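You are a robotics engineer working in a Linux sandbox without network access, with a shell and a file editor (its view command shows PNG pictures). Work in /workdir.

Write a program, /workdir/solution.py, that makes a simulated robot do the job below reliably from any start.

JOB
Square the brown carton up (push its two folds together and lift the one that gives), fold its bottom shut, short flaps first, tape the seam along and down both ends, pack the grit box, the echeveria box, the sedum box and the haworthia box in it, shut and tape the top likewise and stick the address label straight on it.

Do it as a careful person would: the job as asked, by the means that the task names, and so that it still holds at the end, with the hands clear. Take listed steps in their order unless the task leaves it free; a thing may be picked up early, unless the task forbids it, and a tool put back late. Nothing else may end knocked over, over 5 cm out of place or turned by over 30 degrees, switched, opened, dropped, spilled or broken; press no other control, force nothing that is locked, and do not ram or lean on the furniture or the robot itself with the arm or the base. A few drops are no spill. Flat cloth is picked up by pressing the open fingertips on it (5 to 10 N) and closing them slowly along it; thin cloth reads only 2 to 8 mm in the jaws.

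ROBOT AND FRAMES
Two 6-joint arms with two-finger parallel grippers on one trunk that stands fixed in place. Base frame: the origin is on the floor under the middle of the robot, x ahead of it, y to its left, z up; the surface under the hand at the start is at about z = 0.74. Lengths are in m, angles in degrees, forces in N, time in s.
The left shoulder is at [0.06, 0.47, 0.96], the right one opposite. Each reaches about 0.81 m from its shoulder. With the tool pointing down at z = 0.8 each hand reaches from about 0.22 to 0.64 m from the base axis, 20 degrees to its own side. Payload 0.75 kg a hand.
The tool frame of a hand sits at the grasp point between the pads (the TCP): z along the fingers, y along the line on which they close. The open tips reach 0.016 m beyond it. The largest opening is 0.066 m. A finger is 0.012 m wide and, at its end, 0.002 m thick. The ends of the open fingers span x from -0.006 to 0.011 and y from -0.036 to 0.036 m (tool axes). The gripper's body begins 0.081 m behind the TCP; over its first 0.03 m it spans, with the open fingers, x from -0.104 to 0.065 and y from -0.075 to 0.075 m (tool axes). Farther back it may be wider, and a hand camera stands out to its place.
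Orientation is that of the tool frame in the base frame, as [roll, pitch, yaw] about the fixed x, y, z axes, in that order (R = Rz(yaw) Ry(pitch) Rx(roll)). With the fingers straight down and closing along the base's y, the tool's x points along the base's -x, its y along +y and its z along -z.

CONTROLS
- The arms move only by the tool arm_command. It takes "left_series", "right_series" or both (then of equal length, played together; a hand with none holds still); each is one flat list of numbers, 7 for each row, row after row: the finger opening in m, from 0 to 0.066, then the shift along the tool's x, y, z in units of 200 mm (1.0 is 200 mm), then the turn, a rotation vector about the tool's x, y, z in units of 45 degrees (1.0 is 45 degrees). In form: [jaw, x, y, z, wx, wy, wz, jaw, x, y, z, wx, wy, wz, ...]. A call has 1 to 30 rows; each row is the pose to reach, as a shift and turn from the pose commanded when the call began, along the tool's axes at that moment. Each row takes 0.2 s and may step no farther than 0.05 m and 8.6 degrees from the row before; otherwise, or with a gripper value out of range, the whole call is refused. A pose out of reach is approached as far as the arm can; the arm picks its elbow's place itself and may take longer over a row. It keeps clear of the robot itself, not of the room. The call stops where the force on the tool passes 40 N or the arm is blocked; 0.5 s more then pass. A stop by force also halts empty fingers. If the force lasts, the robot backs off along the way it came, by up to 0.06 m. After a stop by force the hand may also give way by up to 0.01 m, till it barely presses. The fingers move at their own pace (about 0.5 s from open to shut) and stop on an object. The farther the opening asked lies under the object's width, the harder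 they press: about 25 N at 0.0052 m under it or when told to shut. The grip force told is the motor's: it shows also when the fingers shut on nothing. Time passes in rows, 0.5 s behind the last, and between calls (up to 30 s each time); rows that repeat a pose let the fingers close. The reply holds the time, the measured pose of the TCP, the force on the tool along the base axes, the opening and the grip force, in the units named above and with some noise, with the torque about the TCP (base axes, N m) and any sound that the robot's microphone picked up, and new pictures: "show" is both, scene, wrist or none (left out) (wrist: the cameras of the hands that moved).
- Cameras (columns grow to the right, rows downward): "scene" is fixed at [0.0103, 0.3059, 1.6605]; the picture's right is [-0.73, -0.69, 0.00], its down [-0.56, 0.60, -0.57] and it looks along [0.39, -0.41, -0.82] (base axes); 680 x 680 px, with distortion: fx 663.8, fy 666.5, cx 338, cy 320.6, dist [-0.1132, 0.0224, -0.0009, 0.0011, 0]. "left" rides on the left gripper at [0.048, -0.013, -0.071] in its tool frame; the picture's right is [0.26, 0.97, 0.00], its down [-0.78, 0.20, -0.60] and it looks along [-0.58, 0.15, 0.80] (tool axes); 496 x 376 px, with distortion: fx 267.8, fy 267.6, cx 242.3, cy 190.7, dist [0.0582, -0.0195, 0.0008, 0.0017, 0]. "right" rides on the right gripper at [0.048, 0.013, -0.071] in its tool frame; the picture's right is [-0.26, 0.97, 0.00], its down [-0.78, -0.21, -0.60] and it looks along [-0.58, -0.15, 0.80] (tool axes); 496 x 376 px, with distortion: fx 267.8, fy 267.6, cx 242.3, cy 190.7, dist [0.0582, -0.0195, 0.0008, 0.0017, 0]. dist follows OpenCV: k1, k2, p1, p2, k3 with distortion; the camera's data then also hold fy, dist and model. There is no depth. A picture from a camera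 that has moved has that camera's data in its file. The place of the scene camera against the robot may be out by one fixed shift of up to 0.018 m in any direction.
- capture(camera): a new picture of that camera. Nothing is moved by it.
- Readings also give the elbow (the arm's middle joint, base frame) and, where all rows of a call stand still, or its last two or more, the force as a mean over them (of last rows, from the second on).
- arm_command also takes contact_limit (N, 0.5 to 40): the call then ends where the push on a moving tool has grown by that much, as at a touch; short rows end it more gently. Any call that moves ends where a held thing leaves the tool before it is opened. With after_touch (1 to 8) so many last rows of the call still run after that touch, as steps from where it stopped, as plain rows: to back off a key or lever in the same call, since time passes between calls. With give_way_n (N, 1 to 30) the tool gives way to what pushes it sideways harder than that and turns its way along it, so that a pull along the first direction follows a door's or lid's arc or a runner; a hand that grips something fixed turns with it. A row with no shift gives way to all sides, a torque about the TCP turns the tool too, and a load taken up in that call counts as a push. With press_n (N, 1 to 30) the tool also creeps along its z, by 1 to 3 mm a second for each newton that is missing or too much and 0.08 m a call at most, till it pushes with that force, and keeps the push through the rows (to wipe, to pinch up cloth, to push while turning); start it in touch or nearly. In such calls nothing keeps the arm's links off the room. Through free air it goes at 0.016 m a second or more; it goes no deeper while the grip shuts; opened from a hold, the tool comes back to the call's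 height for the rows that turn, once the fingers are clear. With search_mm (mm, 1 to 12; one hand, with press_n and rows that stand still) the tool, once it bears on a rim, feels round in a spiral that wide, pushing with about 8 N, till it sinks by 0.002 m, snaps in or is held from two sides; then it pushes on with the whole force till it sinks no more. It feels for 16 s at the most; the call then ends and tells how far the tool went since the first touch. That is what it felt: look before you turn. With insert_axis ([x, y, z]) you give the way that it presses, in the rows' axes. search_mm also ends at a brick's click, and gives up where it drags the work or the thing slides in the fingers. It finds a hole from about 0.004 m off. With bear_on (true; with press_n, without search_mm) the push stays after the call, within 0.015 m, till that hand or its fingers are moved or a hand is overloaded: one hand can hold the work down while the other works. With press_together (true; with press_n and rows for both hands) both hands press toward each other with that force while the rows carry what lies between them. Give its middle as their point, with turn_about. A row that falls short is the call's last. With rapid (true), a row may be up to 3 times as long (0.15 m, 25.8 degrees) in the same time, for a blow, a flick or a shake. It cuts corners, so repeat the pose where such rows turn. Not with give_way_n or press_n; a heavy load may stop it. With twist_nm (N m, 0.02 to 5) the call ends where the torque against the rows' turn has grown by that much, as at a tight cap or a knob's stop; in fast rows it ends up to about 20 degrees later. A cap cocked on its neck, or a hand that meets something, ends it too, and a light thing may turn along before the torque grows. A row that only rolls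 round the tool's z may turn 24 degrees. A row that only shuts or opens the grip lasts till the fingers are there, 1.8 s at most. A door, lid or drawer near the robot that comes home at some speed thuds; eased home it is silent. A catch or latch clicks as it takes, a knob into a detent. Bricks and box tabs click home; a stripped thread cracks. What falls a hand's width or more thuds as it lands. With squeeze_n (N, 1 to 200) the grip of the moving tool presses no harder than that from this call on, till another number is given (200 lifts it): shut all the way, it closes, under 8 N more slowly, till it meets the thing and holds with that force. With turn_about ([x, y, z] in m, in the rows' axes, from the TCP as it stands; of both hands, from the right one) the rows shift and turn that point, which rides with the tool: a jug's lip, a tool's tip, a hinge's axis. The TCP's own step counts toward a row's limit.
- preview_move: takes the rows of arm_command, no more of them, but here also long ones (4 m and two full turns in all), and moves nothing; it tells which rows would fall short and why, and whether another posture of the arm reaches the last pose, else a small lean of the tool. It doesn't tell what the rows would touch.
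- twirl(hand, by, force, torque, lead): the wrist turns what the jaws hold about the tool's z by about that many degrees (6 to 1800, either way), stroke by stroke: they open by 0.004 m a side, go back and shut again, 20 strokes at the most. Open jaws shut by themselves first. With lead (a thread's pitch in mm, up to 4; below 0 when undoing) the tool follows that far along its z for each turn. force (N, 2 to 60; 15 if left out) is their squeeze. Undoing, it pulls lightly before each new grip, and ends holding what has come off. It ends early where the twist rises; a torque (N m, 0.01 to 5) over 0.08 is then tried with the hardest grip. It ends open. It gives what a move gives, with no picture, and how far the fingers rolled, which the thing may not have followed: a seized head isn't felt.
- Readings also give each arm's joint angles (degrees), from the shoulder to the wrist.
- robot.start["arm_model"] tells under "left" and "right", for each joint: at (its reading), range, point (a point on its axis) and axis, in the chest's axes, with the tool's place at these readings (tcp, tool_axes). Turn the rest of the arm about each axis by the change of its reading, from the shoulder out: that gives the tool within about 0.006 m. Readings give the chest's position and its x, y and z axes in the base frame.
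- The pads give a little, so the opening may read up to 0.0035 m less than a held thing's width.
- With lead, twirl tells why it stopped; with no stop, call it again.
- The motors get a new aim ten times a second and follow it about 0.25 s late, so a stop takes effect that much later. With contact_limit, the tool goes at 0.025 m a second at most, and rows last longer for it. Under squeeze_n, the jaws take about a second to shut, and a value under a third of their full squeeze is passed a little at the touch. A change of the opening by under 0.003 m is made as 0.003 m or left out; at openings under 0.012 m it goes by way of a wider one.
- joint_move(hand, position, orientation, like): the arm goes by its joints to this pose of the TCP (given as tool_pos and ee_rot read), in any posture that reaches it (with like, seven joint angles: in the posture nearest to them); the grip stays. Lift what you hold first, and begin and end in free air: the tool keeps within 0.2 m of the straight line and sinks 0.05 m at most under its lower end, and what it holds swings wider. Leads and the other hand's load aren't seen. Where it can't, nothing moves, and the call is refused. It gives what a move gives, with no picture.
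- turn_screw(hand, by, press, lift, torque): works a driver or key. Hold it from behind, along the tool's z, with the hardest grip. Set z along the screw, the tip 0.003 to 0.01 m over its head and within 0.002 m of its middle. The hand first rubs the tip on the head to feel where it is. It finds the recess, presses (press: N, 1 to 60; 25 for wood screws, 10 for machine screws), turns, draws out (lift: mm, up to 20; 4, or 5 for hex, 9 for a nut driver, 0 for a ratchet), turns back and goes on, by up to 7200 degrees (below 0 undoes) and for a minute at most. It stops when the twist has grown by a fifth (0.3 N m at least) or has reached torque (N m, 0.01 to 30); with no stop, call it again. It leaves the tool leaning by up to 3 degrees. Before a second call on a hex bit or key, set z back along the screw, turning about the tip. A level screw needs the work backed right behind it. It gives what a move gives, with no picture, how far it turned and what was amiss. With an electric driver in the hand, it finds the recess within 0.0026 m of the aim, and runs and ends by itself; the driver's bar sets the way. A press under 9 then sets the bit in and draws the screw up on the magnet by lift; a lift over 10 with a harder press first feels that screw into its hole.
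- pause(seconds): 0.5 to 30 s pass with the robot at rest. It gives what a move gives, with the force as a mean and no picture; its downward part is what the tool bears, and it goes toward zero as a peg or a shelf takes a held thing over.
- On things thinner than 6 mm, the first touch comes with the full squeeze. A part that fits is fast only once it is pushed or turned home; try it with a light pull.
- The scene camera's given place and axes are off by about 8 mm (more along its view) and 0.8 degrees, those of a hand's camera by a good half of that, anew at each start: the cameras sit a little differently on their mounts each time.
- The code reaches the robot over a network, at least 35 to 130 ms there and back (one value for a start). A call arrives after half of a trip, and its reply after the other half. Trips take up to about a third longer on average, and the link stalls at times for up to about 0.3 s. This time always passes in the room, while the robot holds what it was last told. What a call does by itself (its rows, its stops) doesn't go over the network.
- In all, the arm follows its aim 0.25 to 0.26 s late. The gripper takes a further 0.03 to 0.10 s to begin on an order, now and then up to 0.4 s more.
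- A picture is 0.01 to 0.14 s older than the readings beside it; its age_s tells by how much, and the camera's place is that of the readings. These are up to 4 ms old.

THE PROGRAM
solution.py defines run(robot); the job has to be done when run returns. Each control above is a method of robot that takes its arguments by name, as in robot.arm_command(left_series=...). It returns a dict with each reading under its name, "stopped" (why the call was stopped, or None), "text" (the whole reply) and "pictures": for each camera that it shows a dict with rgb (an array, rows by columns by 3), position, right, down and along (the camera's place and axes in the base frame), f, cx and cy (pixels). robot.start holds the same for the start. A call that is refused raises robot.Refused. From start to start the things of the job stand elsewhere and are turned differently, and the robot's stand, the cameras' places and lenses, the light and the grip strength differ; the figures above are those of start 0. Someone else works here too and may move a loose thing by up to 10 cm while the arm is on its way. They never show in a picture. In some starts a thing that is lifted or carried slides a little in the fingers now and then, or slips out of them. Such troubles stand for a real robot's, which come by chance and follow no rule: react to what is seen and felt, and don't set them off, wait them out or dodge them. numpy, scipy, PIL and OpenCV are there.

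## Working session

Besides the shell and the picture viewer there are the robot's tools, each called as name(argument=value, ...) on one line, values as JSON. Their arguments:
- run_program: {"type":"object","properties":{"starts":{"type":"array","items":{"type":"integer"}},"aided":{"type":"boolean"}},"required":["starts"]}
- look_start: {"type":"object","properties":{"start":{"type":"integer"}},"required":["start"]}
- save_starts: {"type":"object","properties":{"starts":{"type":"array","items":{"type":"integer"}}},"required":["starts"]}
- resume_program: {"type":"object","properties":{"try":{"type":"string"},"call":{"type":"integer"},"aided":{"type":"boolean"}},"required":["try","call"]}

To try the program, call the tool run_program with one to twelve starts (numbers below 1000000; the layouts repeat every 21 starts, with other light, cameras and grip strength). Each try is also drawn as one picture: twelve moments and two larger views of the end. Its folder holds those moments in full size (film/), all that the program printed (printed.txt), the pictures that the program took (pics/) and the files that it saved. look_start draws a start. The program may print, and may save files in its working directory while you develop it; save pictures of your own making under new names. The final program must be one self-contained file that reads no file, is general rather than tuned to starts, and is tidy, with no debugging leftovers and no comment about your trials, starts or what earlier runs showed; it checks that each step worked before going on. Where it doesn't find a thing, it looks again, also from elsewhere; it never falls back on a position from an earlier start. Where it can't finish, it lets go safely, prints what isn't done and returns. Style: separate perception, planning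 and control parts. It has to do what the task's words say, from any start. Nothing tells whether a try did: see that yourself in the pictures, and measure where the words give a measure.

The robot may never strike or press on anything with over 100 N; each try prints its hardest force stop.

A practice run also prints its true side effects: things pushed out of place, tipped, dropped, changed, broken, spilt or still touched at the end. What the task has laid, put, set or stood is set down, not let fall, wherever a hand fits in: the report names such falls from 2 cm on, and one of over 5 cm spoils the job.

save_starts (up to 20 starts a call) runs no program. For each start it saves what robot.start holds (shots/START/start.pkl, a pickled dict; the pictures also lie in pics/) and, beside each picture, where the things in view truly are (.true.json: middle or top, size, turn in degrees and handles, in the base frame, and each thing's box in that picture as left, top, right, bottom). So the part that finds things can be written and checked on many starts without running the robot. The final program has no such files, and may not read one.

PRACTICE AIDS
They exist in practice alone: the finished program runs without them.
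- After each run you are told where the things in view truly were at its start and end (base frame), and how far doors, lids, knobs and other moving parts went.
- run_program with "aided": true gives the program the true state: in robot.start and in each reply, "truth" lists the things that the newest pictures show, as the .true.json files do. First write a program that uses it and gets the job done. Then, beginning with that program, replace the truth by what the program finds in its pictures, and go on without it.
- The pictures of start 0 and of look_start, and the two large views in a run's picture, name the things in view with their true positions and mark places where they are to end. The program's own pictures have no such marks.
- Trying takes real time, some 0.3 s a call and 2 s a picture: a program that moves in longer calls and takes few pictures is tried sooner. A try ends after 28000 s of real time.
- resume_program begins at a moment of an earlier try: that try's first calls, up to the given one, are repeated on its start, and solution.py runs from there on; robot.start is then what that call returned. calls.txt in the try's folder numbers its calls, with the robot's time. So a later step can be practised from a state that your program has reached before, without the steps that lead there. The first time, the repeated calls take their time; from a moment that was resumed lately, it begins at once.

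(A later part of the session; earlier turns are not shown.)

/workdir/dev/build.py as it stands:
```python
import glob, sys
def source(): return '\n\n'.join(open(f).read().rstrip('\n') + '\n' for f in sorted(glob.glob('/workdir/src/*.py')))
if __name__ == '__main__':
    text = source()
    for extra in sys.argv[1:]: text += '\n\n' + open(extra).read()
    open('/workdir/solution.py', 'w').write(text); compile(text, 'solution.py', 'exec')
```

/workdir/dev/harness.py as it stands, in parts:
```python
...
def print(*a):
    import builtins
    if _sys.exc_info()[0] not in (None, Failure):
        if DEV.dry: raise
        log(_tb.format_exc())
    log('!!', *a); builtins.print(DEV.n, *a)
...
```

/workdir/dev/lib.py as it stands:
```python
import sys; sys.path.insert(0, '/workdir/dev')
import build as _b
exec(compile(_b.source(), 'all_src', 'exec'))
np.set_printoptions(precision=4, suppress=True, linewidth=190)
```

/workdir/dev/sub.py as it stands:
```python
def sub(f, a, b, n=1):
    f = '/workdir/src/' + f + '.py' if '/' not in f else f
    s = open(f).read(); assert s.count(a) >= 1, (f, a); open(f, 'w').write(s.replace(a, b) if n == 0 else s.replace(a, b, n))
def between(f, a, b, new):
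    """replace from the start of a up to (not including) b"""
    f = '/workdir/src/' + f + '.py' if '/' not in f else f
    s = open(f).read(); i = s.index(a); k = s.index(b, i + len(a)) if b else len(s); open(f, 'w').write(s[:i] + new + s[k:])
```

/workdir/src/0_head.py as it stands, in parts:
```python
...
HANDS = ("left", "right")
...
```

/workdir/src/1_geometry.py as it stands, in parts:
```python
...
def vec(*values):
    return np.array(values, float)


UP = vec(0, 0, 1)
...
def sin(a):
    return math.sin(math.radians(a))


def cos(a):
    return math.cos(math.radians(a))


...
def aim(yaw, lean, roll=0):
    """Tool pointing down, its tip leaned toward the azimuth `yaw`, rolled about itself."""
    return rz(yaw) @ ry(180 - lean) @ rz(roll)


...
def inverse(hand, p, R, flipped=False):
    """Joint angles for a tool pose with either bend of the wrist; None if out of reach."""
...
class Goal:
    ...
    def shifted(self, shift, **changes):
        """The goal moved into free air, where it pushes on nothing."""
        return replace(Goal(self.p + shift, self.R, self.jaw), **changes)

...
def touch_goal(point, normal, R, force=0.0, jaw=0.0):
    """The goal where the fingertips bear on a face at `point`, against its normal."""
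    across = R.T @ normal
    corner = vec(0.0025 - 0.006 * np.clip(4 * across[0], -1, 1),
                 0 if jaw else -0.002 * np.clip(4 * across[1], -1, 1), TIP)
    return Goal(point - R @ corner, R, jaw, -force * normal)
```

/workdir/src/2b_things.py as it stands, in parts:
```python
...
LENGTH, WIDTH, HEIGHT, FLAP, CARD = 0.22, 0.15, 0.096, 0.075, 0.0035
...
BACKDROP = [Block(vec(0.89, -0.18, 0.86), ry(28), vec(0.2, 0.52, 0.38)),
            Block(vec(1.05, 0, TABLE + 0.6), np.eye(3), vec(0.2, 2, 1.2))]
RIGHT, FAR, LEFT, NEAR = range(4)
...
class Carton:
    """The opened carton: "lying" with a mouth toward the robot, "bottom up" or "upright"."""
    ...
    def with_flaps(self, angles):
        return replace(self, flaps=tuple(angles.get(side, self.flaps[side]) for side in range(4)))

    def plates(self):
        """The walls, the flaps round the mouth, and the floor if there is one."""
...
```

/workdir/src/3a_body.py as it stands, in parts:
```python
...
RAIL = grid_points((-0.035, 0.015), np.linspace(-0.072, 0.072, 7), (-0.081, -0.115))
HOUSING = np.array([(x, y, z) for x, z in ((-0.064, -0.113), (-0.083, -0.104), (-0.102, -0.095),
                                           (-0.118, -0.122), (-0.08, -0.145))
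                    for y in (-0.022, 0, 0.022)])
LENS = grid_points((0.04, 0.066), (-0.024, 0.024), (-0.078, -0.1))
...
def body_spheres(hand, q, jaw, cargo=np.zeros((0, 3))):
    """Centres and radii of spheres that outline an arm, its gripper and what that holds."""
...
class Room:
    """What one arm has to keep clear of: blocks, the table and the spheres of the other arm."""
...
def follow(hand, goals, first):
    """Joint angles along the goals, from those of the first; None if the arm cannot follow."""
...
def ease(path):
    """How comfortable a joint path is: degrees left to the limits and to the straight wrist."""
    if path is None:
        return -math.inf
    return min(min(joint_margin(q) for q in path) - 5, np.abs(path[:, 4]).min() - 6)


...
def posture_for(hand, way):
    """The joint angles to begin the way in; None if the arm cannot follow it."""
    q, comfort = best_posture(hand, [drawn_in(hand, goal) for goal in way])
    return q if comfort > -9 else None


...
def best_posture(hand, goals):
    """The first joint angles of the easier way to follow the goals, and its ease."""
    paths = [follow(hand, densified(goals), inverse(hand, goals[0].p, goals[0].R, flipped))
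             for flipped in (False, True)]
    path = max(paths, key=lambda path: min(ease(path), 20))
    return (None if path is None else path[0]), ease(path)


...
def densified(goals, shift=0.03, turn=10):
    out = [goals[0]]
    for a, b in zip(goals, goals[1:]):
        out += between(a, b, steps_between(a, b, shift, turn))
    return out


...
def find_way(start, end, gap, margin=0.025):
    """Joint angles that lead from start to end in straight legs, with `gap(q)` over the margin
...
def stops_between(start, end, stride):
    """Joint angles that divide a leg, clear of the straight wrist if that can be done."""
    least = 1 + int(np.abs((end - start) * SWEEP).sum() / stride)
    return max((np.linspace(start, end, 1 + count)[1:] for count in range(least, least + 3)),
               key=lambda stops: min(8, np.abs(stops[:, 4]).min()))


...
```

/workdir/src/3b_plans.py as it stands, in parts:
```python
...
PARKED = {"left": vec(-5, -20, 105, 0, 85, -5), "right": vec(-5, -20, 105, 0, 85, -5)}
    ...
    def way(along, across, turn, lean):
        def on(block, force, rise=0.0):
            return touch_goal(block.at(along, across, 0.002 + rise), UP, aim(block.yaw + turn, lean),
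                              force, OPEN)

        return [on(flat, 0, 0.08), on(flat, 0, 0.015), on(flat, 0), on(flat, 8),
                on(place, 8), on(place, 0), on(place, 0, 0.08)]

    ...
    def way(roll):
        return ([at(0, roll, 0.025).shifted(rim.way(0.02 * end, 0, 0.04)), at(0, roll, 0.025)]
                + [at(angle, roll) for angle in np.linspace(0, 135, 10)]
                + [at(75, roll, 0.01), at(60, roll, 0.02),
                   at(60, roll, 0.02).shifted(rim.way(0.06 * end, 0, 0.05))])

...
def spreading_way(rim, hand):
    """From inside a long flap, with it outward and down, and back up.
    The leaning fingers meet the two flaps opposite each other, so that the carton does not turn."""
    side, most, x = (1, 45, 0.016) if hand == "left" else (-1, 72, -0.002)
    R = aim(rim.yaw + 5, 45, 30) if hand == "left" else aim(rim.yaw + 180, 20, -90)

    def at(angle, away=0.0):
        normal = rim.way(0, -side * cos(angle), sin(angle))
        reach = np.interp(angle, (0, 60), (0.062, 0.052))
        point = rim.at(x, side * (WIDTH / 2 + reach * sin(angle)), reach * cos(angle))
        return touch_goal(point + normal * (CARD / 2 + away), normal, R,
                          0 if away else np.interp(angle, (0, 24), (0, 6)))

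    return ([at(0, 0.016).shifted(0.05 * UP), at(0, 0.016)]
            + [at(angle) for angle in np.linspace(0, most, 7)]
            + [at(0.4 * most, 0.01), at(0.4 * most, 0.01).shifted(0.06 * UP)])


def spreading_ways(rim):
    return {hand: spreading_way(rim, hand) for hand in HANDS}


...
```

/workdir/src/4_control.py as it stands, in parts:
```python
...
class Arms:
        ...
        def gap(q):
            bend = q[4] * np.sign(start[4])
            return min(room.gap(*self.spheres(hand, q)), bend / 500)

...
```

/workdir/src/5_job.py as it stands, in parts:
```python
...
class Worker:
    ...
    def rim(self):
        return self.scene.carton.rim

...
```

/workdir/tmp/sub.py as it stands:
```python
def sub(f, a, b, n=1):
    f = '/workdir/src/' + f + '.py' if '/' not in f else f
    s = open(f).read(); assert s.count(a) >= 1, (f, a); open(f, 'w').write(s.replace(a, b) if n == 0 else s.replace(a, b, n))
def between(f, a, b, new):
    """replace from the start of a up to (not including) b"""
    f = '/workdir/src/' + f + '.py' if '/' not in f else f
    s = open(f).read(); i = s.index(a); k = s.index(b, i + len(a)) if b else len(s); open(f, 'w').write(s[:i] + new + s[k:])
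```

View /workdir/runs/084_start86/film.png

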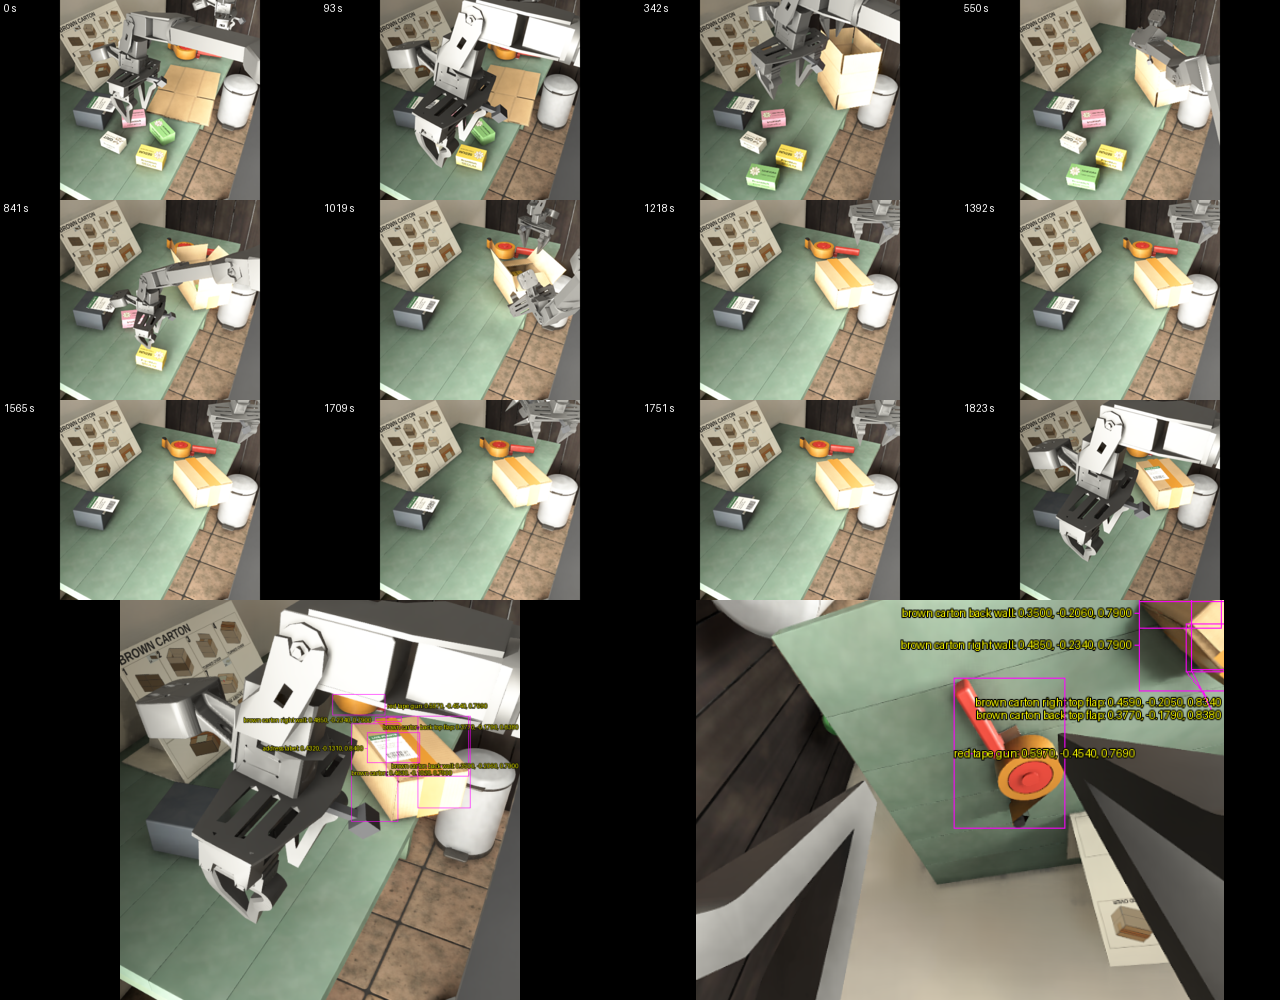

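```bash
cd /workdir && ls runs/084_start68; cat > tmp/w68.py <<'E'
from lib import *
for p in (vec(.4145,-.144,-45),vec(.405,-.155,-48),vec(.412,-.146,-43),vec(.418,-.14,-46)):
    c=Carton('upright',p); w=spreading_ways(c.rim)
    print(p)
    for h in HANDS:
        for fl in (False,True):
            path=follow(h,densified(w[h]),inverse(h,w[h][0].p,w[h][0].R,fl))
            print('  ',h,fl,None if path is None else (np.round(path[0]),round(ease(path),1)))
    ql=posture_for('left',w['left']); qr=posture_for('right',w['right'])
    room=Room(BACKDROP+c.plates(),body_spheres('left',ql,0.0))
    legs=find_way(PARKED['right'],qr,lambda q:room.gap(*body_spheres('right',q,0.0)))
    print('   legs',[np.round(l) for l in legs])
    for stride in (0.6,0.4,0.25,0.15):
        print('   ',stride,[np.round(s).astype(int).tolist() for a,b in zip([PARKED['right']]+legs,legs) for s in stops_between(a,b,stride)])
E
./py tmp/w68.py; cat runs/084_start68/pics/462_right.json | head -c 700
```

```text
calls.txt
film
film.png
pics
printed.txt
solution.py
[  0.4145  -0.144  -45.    ]
   left False (array([ 60.,  52.,  37., -18.,  50.,  -4.]), 12.4)
   left True (array([ 60.,  52.,  37., 162., -50., 176.]), -10.4)
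   right False (array([ 33.,  17.,  87.,  20.,  80., 164.]), 6.4)
   right True (array([  33.,   17.,   87., -160.,  -80.,  -16.]), 9.8)
   legs [array([  20.,   10.,   96., -154.,  -69.,  -21.]), array([  29.,   17.,   92., -156.,  -76.,  -20.]), array([  33.,   17.,   87., -160.,  -80.,  -16.])]
    0.6 [[3, -10, 102, -51, 34, -10], [12, 0, 99, -102, -18, -16], [20, 10, 96, -154, -69, -21], [29, 17, 92, -156, -76, -20], [33, 17, 87, -160, -80, -16]]
    0.4 [[-1, -15, 104, -26, 59, -8], [3, -10, 102, -51, 34, -10], [7, -5, 101, -77, 8, -13], [12, 0, 99, -102, -18, -16], [16, 5, 98, -128, -43, -18], [20, 10, 96, -154, -69, -21], [29, 17, 92, -156, -76, -20], [33, 17, 87, -160, -80, -16]]
    0.25 [[-2, -16, 104, -19, 66, -7], [1, -12, 103, -38, 46, -9], [4, -9, 102, -58, 27, -11], [7, -5, 101, -77, 8, -13], [11, -1, 100, -96, -11, -15], [14, 3, 98, -115, -31, -17], [17, 6, 97, -134, -50, -19], [20, 10, 96, -154, -69, -21], [29, 17, 92, -156, -76, -20], [33, 17, 87, -160, -80, -16]]
    0.15 [[-3, -17, 104, -13, 72, -6], [-1, -15, 104, -26, 59, -8], [1, -12, 103, -38, 46, -9], [3, -10, 102, -51, 34, -10], [5, -7, 101, -64, 21, -12], [7, -5, 101, -77, 8, -13], [10, -2, 100, -90, -5, -14], [12, 0, 99, -102, -18, -16], [14, 3, 98, -115, -31, -17], [16, 5, 98, -128, -43, -18], [18, 8, 97, -141, -56, -20], [20, 10, 96, -154, -69, -21], [24, 14, 94, -155, -73, -21], [29, 17, 92, -156, -76, -20], [33, 17, 87, -160, -80, -16]]
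[  0.405  -0.155 -48.   ]
   left False (array([ 60.,  54.,  32., -16.,  51.,  -7.]), 10.6)
   left True (array([ 60.,  54.,  32., 164., -51., 173.]), -6.2)
   right False (array([ 33.,  14.,  92.,  20.,  78., 166.]), 4.4)
   right True (array([  33.,   14.,   92., -160.,  -78.,  -14.]), 10.2)
   legs [array([  31.,   -1.,  125., -151.,  -79.,  -11.]), array([  33.,   14.,   92., -160.,  -78.,  -14.])]
    0.6 [[2, -16, 109, -30, 52, -6], [10, -12, 113, -60, 19, -7], [17, -9, 117, -90, -14, -9], [24, -5, 121, -121, -47, -10], [31, -1, 125, -151, -79, -11], [33, 14, 92, -160, -78, -14]]
    0.4 [[2, -16, 109, -30, 52, -6], [10, -12, 113, -60, 19, -7], [17, -9, 117, -90, -14, -9], [24, -5, 121, -121, -47, -10], [31, -1, 125, -151, -79, -11], [32, 7, 109, -155, -79, -13], [33, 14, 92, -160, -78, -14]]
    0.25 [[-1, -18, 107, -17, 67, -6], [3, -16, 109, -33, 48, -6], [7, -14, 112, -50, 30, -7], [11, -12, 114, -67, 12, -8], [15, -9, 116, -84, -6, -8], [19, -7, 118, -100, -25, -9], [23, -5, 120, -117, -43, -10], [27, -3, 123, -134, -61, -10], [31, -1, 125, -151, -79, -11], [32, 7, 109, -155, -79, -13], [33, 14, 92, -160, -78, -14]]
    0.15 [[-2, -19, 107, -12, 72, -5], [1, -17, 108, -23, 60, -6], [3, -16, 110, -35, 47, -6], [6, -14, 111, -46, 34, -7], [9, -13, 113, -58, 22, -7], [12, -11, 114, -70, 9, -8], [15, -10, 116, -81, -4, -8], [17, -8, 117, -93, -16, -9], [20, -7, 119, -104, -29, -9], [23, -5, 120, -116, -42, -10], [26, -4, 122, -127, -54, -10], [29, -2, 123, -139, -67, -11], [31, -1, 125, -151, -79, -11], [32, 3, 117, -153, -79, -12], [32, 7, 109, -155, -79, -13], [32, 10, 100, -158, -78, -14], [33, 14, 92, -160, -78, -14]]
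[  0.412  -0.146 -43.   ]
   left False (array([ 60.,  52.,  37., -20.,  51.,  -0.]), 12.2)
   left True (array([ 60.,  52.,  37., 160., -51., 180.]), -14.1)
   right False (array([ 33.,  17.,  87.,  20.,  81., 162.]), 8.4)
   right True (array([  33.,   17.,   87., -160.,  -81.,  -18.]), 9.6)
   legs [array([  20.,   10.,   96., -154.,  -70.,  -23.]), array([  28.,   17.,   92., -157.,  -77.,  -22.]), array([  33.,   17.,   87., -160.,  -81.,  -18.])]
    0.6 [[3, -10, 102, -51, 33, -11], [11, 0, 99, -103, -18, -17], [20, 10, 96, -154, -70, -23], [28, 17, 92, -157, -77, -22], [33, 17, 87, -160, -81, -18]]
    0.4 [[0, -14, 103, -31, 54, -9], [5, -8, 102, -62, 23, -12], [10, -2, 100, -92, -8, -16], [15, 4, 98, -123, -39, -19], [20, 10, 96, -154, -70, -23], [28, 17, 92, -157, -77, -22], [33, 17, 87, -160, -81, -18]]
    0.25 [[-2, -16, 104, -19, 66, -7], [1, -12, 103, -38, 46, -9], [4, -9, 102, -58, 27, -12], [7, -5, 101, -77, 8, -14], [10, -1, 100, -96, -12, -16], [14, 3, 99, -115, -31, -18], [17, 6, 97, -135, -50, -21], [20, 10, 96, -154, -70, -23], [28, 17, 92, -157, -77, -22], [33, 17, 87, -160, -81, -18]]
    0.15 [[-3, -17, 104, -13, 72, -6], [-1, -15, 104, -26, 59, -8], [1, -12, 103, -38, 46, -9], [3, -10, 102, -51, 33, -11], [5, -7, 101, -64, 21, -12], [7, -5, 101, -77, 8, -14], [9, -2, 100, -90, -5, -15], [11, 0, 99, -103, -18, -17], [14, 3, 99, -115, -31, -18], [16, 5, 98, -128, -44, -20], [18, 8, 97, -141, -57, -21], [20, 10, 96, -154, -70, -23], [24, 14, 94, -155, -73, -23], [28, 17, 92, -157, -77, -22], [33, 17, 87, -160, -81, -18]]
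[  0.418  -0.14  -46.   ]
   left False (array([ 59.,  51.,  38., -17.,  48.,  -6.]), 12.9)
   left True (array([ 59.,  51.,  38., 163., -48., 174.]), -8.1)
   right False (array([ 33.,  18.,  86.,  20.,  80., 165.]), 5.1)
   right True (array([  33.,   18.,   86., -160.,  -80.,  -15.]), 9.9)
   legs [array([  20.,   11.,   95., -154.,  -69.,  -20.]), array([  29.,   18.,   91., -156.,  -76.,  -19.]), array([  33.,   18.,   86., -160.,  -80.,  -15.])]
    0.6 [[3, -10, 102, -51, 34, -10], [12, 0, 99, -102, -18, -15], [20, 11, 95, -154, -69, -20], [29, 18, 91, -156, -76, -19], [33, 18, 86, -160, -80, -15]]
    0.4 [[-1, -15, 103, -26, 59, -7], [3, -10, 102, -51, 34, -10], [8, -5, 100, -77, 8, -12], [12, 0, 99, -102, -18, -15], [16, 6, 97, -128, -43, -17], [20, 11, 95, -154, -69, -20], [29, 18, 91, -156, -76, -19], [33, 18, 86, -160, -80, -15]]
    0.25 [[-2, -16, 104, -19, 66, -7], [1, -12, 103, -38, 47, -9], [4, -8, 101, -58, 27, -11], [8, -5, 100, -77, 8, -12], [11, -1, 99, -96, -11, -14], [14, 3, 98, -115, -30, -16], [17, 7, 97, -134, -50, -18], [20, 11, 95, -154, -69, -20], [29, 18, 91, -156, -76, -19], [33, 18, 86, -160, -80, -15]]
    0.15 [[-3, -17, 104, -13, 72, -6], [-1, -15, 103, -26, 59, -7], [1, -12, 103, -38, 47, -9], [3, -10, 102, -51, 34, -10], [5, -7, 101, -64, 21, -11], [8, -5, 100, -77, 8, -12], [10, -2, 99, -90, -5, -14], [12, 0, 99, -102, -18, -15], [14, 3, 98, -115, -30, -16], [16, 6, 97, -128, -43, -17], [18, 8, 96, -141, -56, -19], [20, 11, 95, -154, -69, -20], [25, 14, 93, -155, -73, -19], [29, 18, 91, -156, -76, -19], [33, 18, 86, -160, -80, -15]]
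{"position": [0.2166, -0.3045, 1.185], "right": [-0.4378, 0.8923, 0.1103], "down": [0.644, 0.2257, 0.731], "along": [0.6274, 0.391, -0.6734], "f": 267.8, "cx": 242.3, "cy": 190.7, "fy": 267.6, "dist": [0.0582, -0.0195, 0.0008, 0.0017, 0], "model": "radial", "age_s": 0.119}
```

```bash
cd /workdir && grep -n "def tape_share" -B2 -A42 src/2d_finding.py; cat tmp/pv.py; ls runs/084_start86/pics | grep png | tail -70 | tr '\n' ' '
```

```text
126-
127-
128:def tape_share(views, rim, end=0, depths=(0.024, 0.032, 0.04, 0.046)):
129-    """The share of the seam, or of these depths on an end wall, where some view shows
130-    both edges of the tape. None if too little of it shows."""
131-    across = np.linspace(-0.04, 0.04, 21)
132-    spots = (grid_points([end * (LENGTH + CARD) / 2], across, -vec(*depths)) if end else
133-             grid_points(np.linspace(-0.095, 0.095, 12), across, [CARD]))
134-    spots = rim.centre + spots[np.argsort(spots[:, 1], kind="stable")].reshape(21, -1, 3) @ rim.R.T
135-    edges = np.full(spots.shape[1], math.nan)
136-    for view in views:
137-        if unit(view.p - spots[10, 0]) @ rim.way(end, 0, not end) > 0.2:
138-            colours = view.sample(view.colours, spots)
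139-            steps = np.sqrt((colours[2:] - colours[:-2]) ** 2 @ vec(1, 1, 0.6))
140-            edges = np.fmax(edges, np.fmin(steps[:7].max(0), steps[-7:].max(0)))
141-    shown = edges[np.isfinite(edges)]
142-    return float(np.mean(shown > 0.075)) if 2 * len(shown) >= len(edges) else None
143-
144-
145-def box_share(view, name, rim):
146-    """How much of a box's top shows in its colour inside the carton, whose card warms the light."""
147-    top = grid_points(np.linspace(-0.03, 0.03, 7), np.linspace(-0.016, 0.016, 5),
148-                      [CARD + BOX_SIZES[name][2]])
149-    poses = [(*rim.at(x, y, 0)[:2], rim.yaw + turn) for x, y, turn
150-             in grid_points(np.linspace(-0.06, 0.06, 9), np.linspace(-0.045, 0.045, 7), (0, 90))]
151-    shown = np.maximum(*(likeness(lit, BOX_COLOURS[name]) for lit in (view, view.tinted((0.06, -0.01)))))
152-    return np.nan_to_num(view.sample(shown, placed(poses, top))).mean(-1).max()
153-
154-
155-def fit_gun(views, model, starts, steps, glare=False):
156-    """The gun of the model whose red and orange parts best cover such pixels.
157-    With `glare`, a yellow that is too bright for the camera counts as orange."""
158-    def orange(view):
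159-        burnt = (view.rgb[..., 0] > 245) & (view.colours[..., 1] + view.cast[1] < -0.12)
160-        return np.maximum(likeness(view, "orange"), burnt & glare)
161-
162-    evidence = [[np.nan_to_num(image - 0.4) for image in (likeness(view, "red"), orange(view))]
163-                for view in views]
164-
165-    def masks(gun, view):
166-        hub, handle, *tape = (gun.centre + part @ gun.R.T
167-                              for part in (GUN_HUB, GUN_HANDLE, GUN_ROLL, *GUN_TAPE))
168-        red = silhouette(view, [handle, hub] if (view.p - hub[0]) @ gun.R[:, 2] > 0 else [handle])
169-        return red, cv2.subtract(silhouette(view, tape), red)
170-
"""pv.py RUN cols scale name... : raw pictures of a plain run"""
import sys, glob, cv2, numpy as np
d = glob.glob('/workdir/runs/%s*' % sys.argv[1])[0]; cols, sc = int(sys.argv[2]), float(sys.argv[3]); ims = []
for n in sys.argv[4:]:
    f = glob.glob(d + '/pics/%03d_*.png' % int(n))[0]; im = cv2.imread(f)
    s = sc * 376 / im.shape[0]; im = cv2.resize(im, None, fx=s, fy=s, interpolation=cv2.INTER_AREA if s < 1 else cv2.INTER_CUBIC)
    cv2.putText(im, f.split('/')[-1][:-4], (4, 14), 0, 0.5, (0, 255, 255), 1); ims.append(im)
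H = max(i.shape[0] for i in ims); W = max(i.shape[1] for i in ims); M = np.zeros(((len(ims) + cols - 1) // cols * H, cols * W, 3), np.uint8)
for k, im in enumerate(ims): M[k // cols * H:k // cols * H + im.shape[0], k % cols * W:k % cols * W + im.shape[1]] = im
cv2.imwrite('/workdir/tmp/m.png', M)
536_right.png 539_right.png 552_right.png 558_left.png 561_left.png 581_right.png 584_right.png 597_right.png 604_left.png 607_left.png 626_right.png 629_right.png 641_right.png 649_left.png 652_left.png 670_right.png 673_right.png 688_right.png 693_left.png 698_right.png 699_scene.png 708_left.png 709_right.png 710_scene.png 719_left.png 725_right.png 726_scene.png 734_left.png 735_right.png 736_scene.png 763_right.png 764_scene.png 765_left.png 771_right.png 778_left.png 779_scene.png 809_left.png 815_right.png 816_scene.png 821_right.png 831_left.png 834_right.png 835_scene.png 838_left.png 841_right.png 842_scene.png 847_right.png 861_right.png 862_scene.png 863_left.png 869_right.png 876_left.png 877_scene.png 907_left.png 913_right.png 914_scene.png 919_right.png 929_left.png 932_right.png 933_scene.png 936_left.png 939_right.png 940_scene.png 945_right.png 959_right.png 960_scene.png 961_left.png 967_right.png 974_left.png 975_scene.png 
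```

```bash
cd /workdir && head -3 runs/084_start68/calls.txt; awk '$1>=415 && $1<=470 {printf "%s:%s:%s ", $1,$2,substr($4,1,1)}' runs/084_start68/calls.txt; echo; grep -h REFUSED runs/07[0-9]*/log.txt runs/082*/log.txt | cut -c1-220 | sed 's/^[0-9]* *//' | sed 's/[-0-9.]\+/N/g' | sort | uniq -c | sort -rn | head; grep -c REFUSED runs/082*/log.txt; cat > tmp/w68b.py <<'E'
from lib import *
c=Carton('upright',vec(.4145,-.144,-45)); w=spreading_ways(c.rim)
names=['fing']*48+['rail']*len(RAIL)+['hous']*len(HOUSING)+['lens']*len(LENS)+['hand']*3+['fore']*7+['upper']*4
for k in range(len(w['left'])):
    S={h:body_spheres(h,inverse(h,w[h][k].p,w[h][k].R),0.0) for h in HANDS}
    D=cdist(S['left'][0],S['right'][0])-S['left'][1][:,None]-S['right'][1]
    i,j=np.unravel_index(D.argmin(),D.shape)
    print(k,round(1000*D.min()),names[i],names[j],np.round((S['left'][0][i]-c.rim.centre)@c.rim.R,3),np.round((S['right'][0][j]-c.rim.centre)@c.rim.R,3))
E
./py tmp/w68b.py
```

```text
1 1.2 s joint_move
2 2.4 s joint_move
3 3.6 s joint_move
415:637.0:a 416:638.4:a 417:641.0:a 418:643.0:a 419:645.1:j 420:646.5:j 421:648.0:j 422:649.1:p 423:649.1:c 424:650.5:a 425:651.8:j 426:653.1:j 427:654.4:j 428:655.7:j 429:656.8:p 430:656.9:c 431:657.0:c 432:659.4:a 433:660.6:j 434:661.8:j 435:663.2:a 436:666.4:j 437:668.2:j 438:670.1:j 439:671.3:j 440:672.5:j 441:673.6:j 442:674.8:j 443:676.0:j 444:677.1:j 445:678.2:j 446:679.7:j 447:681.1:j 448:682.5:j 449:684.0:j 450:685.4:j 451:686.8:a 452:688.0:j 453:689.3:j 454:690.5:j 455:691.6:p 456:691.6:c 457:693.0:a 458:694.8:j 459:695.9:p 460:696.0:c 461:696.0:c 462:698.4:a 463:699.6:j 464:700.9:j 465:702.2:a 466:705.2:j 467:706.8:j 468:708.4:j 469:710.0:j 470:711.3:j 
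      4 REFUSED joint_move it found no way there; nothing moved
runs/082_start44/log.txt:0
runs/082_start45/log.txt:0
runs/082_start47/log.txt:1
runs/082_start48/log.txt:0
runs/082_start53/log.txt:0
runs/082_start59/log.txt:2
runs/082_start67/log.txt:0
runs/082_start75/log.txt:0
0 17 hous hand [ 0.003 -0.02   0.25 ] [ 0.05  -0.054  0.254]
1 17 hous hand [ 0.003 -0.02   0.2  ] [ 0.05  -0.054  0.204]
2 24 hous lens [ 0.003 -0.004  0.2  ] [ 0.015 -0.004  0.179]
3 32 hous lens [0.003 0.004 0.198] [ 0.015 -0.016  0.176]
4 47 hous lens [0.003 0.011 0.196] [ 0.014 -0.027  0.171]
5 63 hous lens [0.003 0.018 0.192] [ 0.014 -0.037  0.164]
6 76 rail lens [-0.044  0.011  0.119] [ 0.006 -0.044  0.135]
7 83 rail lens [-0.044  0.016  0.114] [ 0.006 -0.05   0.125]
8 91 rail lens [-0.044  0.021  0.109] [ 0.006 -0.054  0.115]
9 38 hous lens [0.003 0.005 0.197] [ 0.014 -0.023  0.173]
10 38 hous lens [0.003 0.005 0.257] [ 0.014 -0.023  0.233]
```

```bash
cd /workdir && grep -n "def spreading_way" -A8 old/src_081/3b_plans.py; cat > tmp/w68c.py <<'E'
from lib import *
def sw(rim, hand, P):
    side, most, x = (1, 45, P['lx']) if hand == "left" else (-1, 72, P['rx'])
    R = aim(rim.yaw + P['la'], P['ll'], P['lr']) if hand == "left" else aim(rim.yaw + 180+P['ra'], P['rl'], P['rr'])
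    def at(angle, away=0.0):
        normal = rim.way(0, -side * cos(angle), sin(angle))
        reach = np.interp(angle, (0, 60), (0.062, 0.052))
        point = rim.at(x, side * (WIDTH / 2 + reach * sin(angle)), reach * cos(angle))
        return touch_goal(point + normal * (CARD / 2 + away), normal, R, 0 if away else np.interp(angle, (0, 24), (0, 6)))
    A=np.linspace(0,most,7)
    return ([at(0, 0.016).shifted(0.05 * UP), at(0, 0.016)] + [at(a) for a in A]), [0,0]+list(A)
c=Carton('upright',vec(.41,-.149,-46))
base=dict(lx=.016,rx=-.002,la=5,ll=45,lr=30,ra=0,rl=20,rr=-90)
def ev(**k):
    P=dict(base,**k); W={h:sw(c.rim,h,P) for h in HANDS}; g=[]; cl={h:[] for h in HANDS}
    for i in range(9):
        S={h:body_spheres(h,inverse(h,W[h][0][i].p,W[h][0][i].R),0.0) for h in HANDS}
        g.append((cdist(S['left'][0],S['right'][0])-S['left'][1][:,None]-S['right'][1]).min())
        cc=c.with_flaps({FAR:-W['left'][1][i],NEAR:-W['right'][1][i]})
        for h in HANDS:
            m=np.ones(len(S[h][1]),bool); m[:48]=np.tile(np.repeat([0,0,1,1,1,1],4),2)>0
            cl[h].append(Room(cc.plates()).gap(S[h][0][m],S[h][1][m]))
    print(k,'gap',np.round(1000*np.array(g[:4])).astype(int),'clear',{h:round(1000*min(cl[h])) for h in HANDS},'ease',[round(best_posture(h,W[h][0])[1]) for h in HANDS],'q5',np.round(best_posture('right',W['right'][0])[0][4]))
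ev()
for rl in (25,30): ev(rl=rl)
for lr in (15,20): ev(lr=lr)
for ll in (50,55): ev(ll=ll)
for rr in (-70,-110): ev(rr=rr)
ev(rl=27,ll=50); ev(rl=27,ll=50,lr=22); ev(rl=28,lr=20); ev(rl=30,ll=50,lr=25); ev(rl=30,ll=52); ev(rl=30,ll=52,lr=20)
E
./py tmp/w68c.py
```

```text
399:def spreading_way(rim, hand):
400-    """From inside a long flap, with it outward and down, and back up."""
401-    side, most = -END[hand], 45 if hand == "left" else 72
402-    R = aim(rim.yaw + 5, 45, 30) if hand == "left" else aim(rim.yaw + 180, 20, -90)
403-
404-    def at(angle, away=0.0):
405-        normal = rim.way(0, -side * cos(angle), sin(angle))
406-        reach = np.interp(angle, (0, 60), (0.062, 0.052))
407-        point = rim.at(0.015, side * (WIDTH / 2 + reach * sin(angle)), reach * cos(angle))
{} gap [17 17 24 32] clear {'left': 4, 'right': 13} ease [12, 10] q5 -79.0
{'rl': 25} gap [20 20 31 37] clear {'left': 4, 'right': 11} ease [12, 15] q5 -81.0
{'rl': 30} gap [21 21 41 45] clear {'left': 4, 'right': 8} ease [12, 18] q5 -82.0
{'lr': 15} gap [20 20 35 39] clear {'left': 4, 'right': 13} ease [12, 10] q5 -79.0
{'lr': 20} gap [24 24 33 45] clear {'left': 4, 'right': 13} ease [12, 10] q5 -79.0
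{'ll': 50} gap [19 19 30 36] clear {'left': 1, 'right': 13} ease [15, 10] q5 -79.0
{'ll': 55} gap [16 16 38 42] clear {'left': -1, 'right': 13} ease [12, 10] q5 -79.0
{'rr': -70} gap [ 3  3 30 46] clear {'left': 4, 'right': 15} ease [12, 10] q5 -79.0
{'rr': -110} gap [17 17 19 36] clear {'left': 4, 'right': 11} ease [12, 26] q5 79.0
{'rl': 27, 'll': 50} gap [21 21 43 47] clear {'left': 1, 'right': 10} ease [15, 16] q5 -81.0
{'rl': 27, 'll': 50, 'lr': 22} gap [31 31 45 54] clear {'left': 1, 'right': 10} ease [15, 16] q5 -81.0
{'rl': 28, 'lr': 20} gap [36 36 42 53] clear {'left': 4, 'right': 9} ease [12, 17] q5 -82.0
{'rl': 30, 'll': 50, 'lr': 25} gap [28 28 49 56] clear {'left': 1, 'right': 8} ease [15, 18] q5 -82.0
{'rl': 30, 'll': 52} gap [22 22 49 56] clear {'left': 0, 'right': 8} ease [16, 18] q5 -82.0
{'rl': 30, 'll': 52, 'lr': 20} gap [35 35 55 63] clear {'left': 1, 'right': 8} ease [16, 18] q5 -82.0
```

```bash
cd /workdir && ./py - <<'E'
from sub import *
sub('3b_plans','''(1, 45, 0.016) if hand == "left" else (-1, 72, -0.002)''','''(1, 45, 0.016) if hand == "left" else (-1, 72, -0.004)''')
sub('3b_plans','''aim(rim.yaw + 5, 45, 30) if hand == "left" else aim(rim.yaw + 180, 20, -90)''','''aim(rim.yaw + 5, 45, 20) if hand == "left" else aim(rim.yaw + 180, 28, -90)''')
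E
ls runs/084_start86/pics | grep png | tail -32 | tr '\n' ' '; ./py tmp/pv.py 084_start86 3 1.0 809 816 831 838 907 929 1005 1027 1103 2>&1 | tail -1
```

```text
816_scene.png 821_right.png 831_left.png 834_right.png 835_scene.png 838_left.png 841_right.png 842_scene.png 847_right.png 861_right.png 862_scene.png 863_left.png 869_right.png 876_left.png 877_scene.png 907_left.png 913_right.png 914_scene.png 919_right.png 929_left.png 932_right.png 933_scene.png 936_left.png 939_right.png 940_scene.png 945_right.png 959_right.png 960_scene.png 961_left.png 967_right.png 974_left.png 975_scene.png IndexError: list index out of range
```

```bash
cd /workdir && ls runs/084_start86/pics | grep "^1[0-9][0-9][0-9]_.*png" | tr '\n' ' '; ./py tmp/pv.py 084_start86 3 1.1 809 816 838 907 914 936
```

```text
1005_left.png 1011_right.png 1012_scene.png 1017_right.png 1027_left.png 1030_right.png 1031_scene.png 1034_left.png 1037_right.png 1038_scene.png 1043_right.png 1057_right.png 1058_scene.png 1059_left.png 1065_right.png 1072_left.png 1073_scene.png 1102_left.png 1109_right.png 1110_scene.png 1115_right.png 1123_left.png 1124_right.png 1125_scene.png 1133_left.png 1140_right.png 1141_scene.png 1146_left.png 1151_right.png 1152_scene.png 1177_left.png 1182_right.png 1183_scene.png 
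```

View /workdir/tmp/m.png

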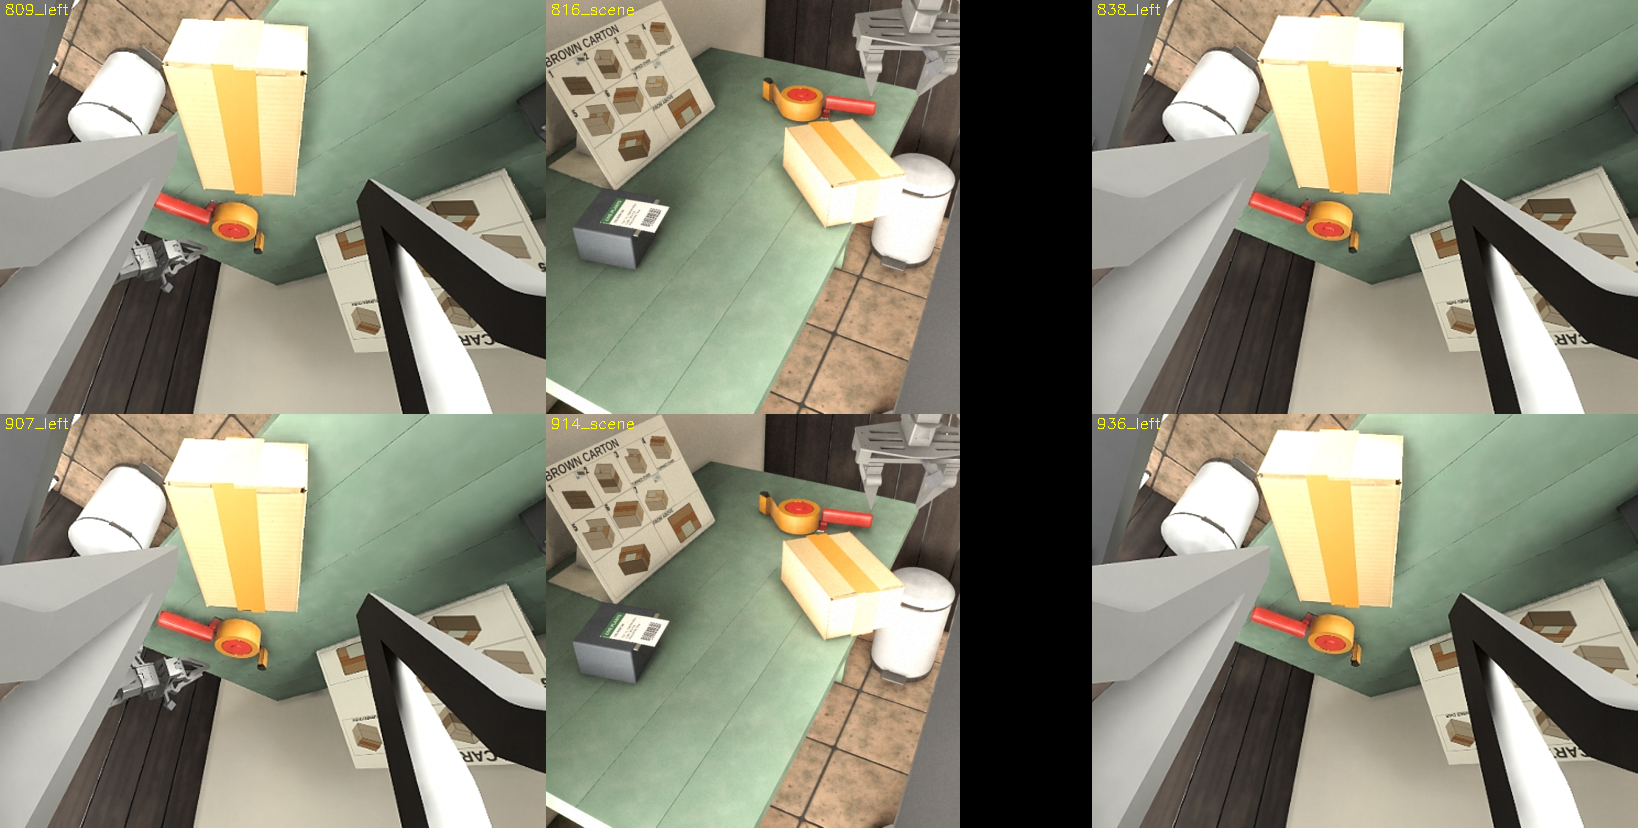

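```bash
cd /workdir && sed -n 1,75p src/2a_camera.py; ./py - <<'E'
import cv2
im=cv2.imread('/workdir/runs/084_start86/pics/809_left.png')[...,::-1]
for y in (35,45): print([tuple(int(v) for v in im[y,x]) for x in range(170,270,8)])
im=cv2.imread('/workdir/runs/084_start86/pics/816_scene.png')[...,::-1]
for y in (325,335): print([tuple(int(v) for v in im[y,x]) for x in range(470,580,8)])
E
grep -n "taped" src/*.py; grep -h tape_share runs/082*/log.txt | awk '{print $3,$5}' | sort | uniq -c
```

```text
# ----------------------------------------------------------------------------
# Perception: cameras and self-calibration
# ----------------------------------------------------------------------------

TABLE_COLOUR = vec(-0.09, -0.2)


class View:
    """One undistorted picture; `p` and `R` hold its calibrated place, `free` its usable pixels."""

    def __init__(self, name, picture, joints=None):
        self.name, self.joints = name, joints
        u, _, vt = np.linalg.svd(np.array([picture[k] for k in ("right", "down", "along")], float))
        self.told = np.array(picture["position"], float), u @ vt
        self.p, self.R = self.told
        self.K = np.array([[picture["f"], 0, picture["cx"]],
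                           [0, picture.get("fy", picture["f"]), picture["cy"]], [0, 0, 1.0]])
        rgb, lens = np.asarray(picture["rgb"]), np.array(picture.get("dist", [0] * 5), float)
        self.rgb = cv2.undistort(rgb, self.K, lens)
        filled = cv2.undistort(np.full(rgb.shape[:2], 255, np.uint8), self.K, lens)
        self.free = cv2.erode(filled, np.ones((5, 5)), borderValue=0) == 255
        self.cast, self.maps = np.zeros(2), {}

    def project(self, points):
        image = (points - self.p) @ (self.K @ self.R).T
        return np.clip(image[..., :2] / np.maximum(image[..., 2:], 1e-4), -3e4, 3e4)

    def bearings(self, pixels):
        """Unit rays in the camera's axes."""
        return unit(np.c_[pixels, np.ones(len(pixels))] @ np.linalg.inv(self.K).T)

    def sample(self, image, points):
        """The image's values where the points show; NaN where they are hidden or outside."""
        pixels = self.project(points).astype(np.float32).reshape(-1, 2)
        rows = np.resize(pixels, (len(pixels) // 4096 + 1, min(len(pixels), 4096), 2))
        values = cv2.remap(image, rows, None, cv2.INTER_LINEAR, borderValue=(math.nan,) * 4)
        return values.reshape(-1, *image.shape[2:])[:len(pixels)].reshape(
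            points.shape[:-1] + image.shape[2:])

    def without(self, hidden):
        """A copy in which these pixels count as hidden."""
        view = copy.copy(self)
        view.free, view.maps = self.free & ~hidden, {}
        view.colours = np.where(view.free[..., None], self.colours, np.float32("nan"))
        return view

    def tinted(self, cast):
        """A copy with this further cast taken out."""
        view = copy.copy(self)
        view.colours, view.maps = self.colours - np.float32([*cast, 0]), {}
        return view

    def tints(self):
        """The logarithms of red to green, of blue to green, and of the brightness."""
        red, green, blue = cv2.split(cv2.log(cv2.GaussianBlur(np.float32(self.rgb), (0, 0), 0.8) + 12))
        tints = cv2.merge([red - green, blue - green, (red + green + blue) / 3])
        tints[~self.free] = math.nan
        return tints

    @cached_property
    def colours(self):
        return self.tints() - np.float32([*self.cast, 0])


class Calibration:
    """The offsets of the joint readings and of the cameras' mounts, and the cameras' casts.

    The offsets are found by a bundle adjustment over features that several pictures share.
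    """
    SLOTS = {"left": slice(6, 12), "right": slice(18, 24), "scene": slice(24, 30)}
    JOINTS = {"left": slice(0, 6), "right": slice(12, 18)}
    SPREAD = np.r_[np.tile([1.0, 0.3, 0.3, 3, 3, 3, 0.004, 0.004, 0.004, 0.25, 0.25, 0.25], 2),
                   [0.012] * 3, [0.8] * 3]

    def __init__(self):
[(254, 255, 255), (255, 255, 255), (255, 255, 255), (254, 254, 254), (255, 254, 247), (254, 255, 241), (254, 255, 241), (254, 254, 237), (255, 254, 234), (255, 255, 255), (255, 255, 255), (255, 255, 255), (255, 255, 254)]
[(254, 254, 254), (254, 254, 254), (255, 255, 255), (255, 255, 255), (255, 255, 244), (255, 255, 244), (255, 255, 241), (255, 255, 239), (255, 255, 242), (255, 254, 255), (255, 255, 255), (255, 255, 254), (255, 254, 255)]
[(254, 252, 249), (255, 255, 252), (255, 255, 255), (255, 255, 255), (255, 255, 255), (255, 253, 232), (255, 255, 231), (255, 255, 233), (255, 253, 232), (252, 255, 235), (255, 255, 255), (255, 254, 254), (252, 255, 254), (255, 255, 253)]
[(253, 254, 250), (255, 255, 253), (254, 253, 251), (254, 252, 248), (255, 255, 254), (254, 255, 226), (255, 255, 232), (249, 252, 225), (253, 255, 231), (250, 251, 237), (251, 252, 250), (255, 255, 255), (254, 254, 252), (255, 255, 255)]
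src/2b_things.py:61:    taped: bool = False                 # whether the gun has been run over these flaps
src/2d_finding.py:62:    """How well a set of blocks covers the card, bare, taped or bleached, that some views show.
src/5_job.py:509:        flaps = find_carton(self.scene.cover(views), self.carton, rigid=self.carton.taped)[0].flaps
src/5_job.py:643:        self.scene.carton = replace(self.carton, taped=True)
src/5_job.py:659:        if self.carton.taped and not self.bare_stretch():
     23 1.0 (-1,)
     15 1.0 (0,)
     15 1.0 (1,)
```

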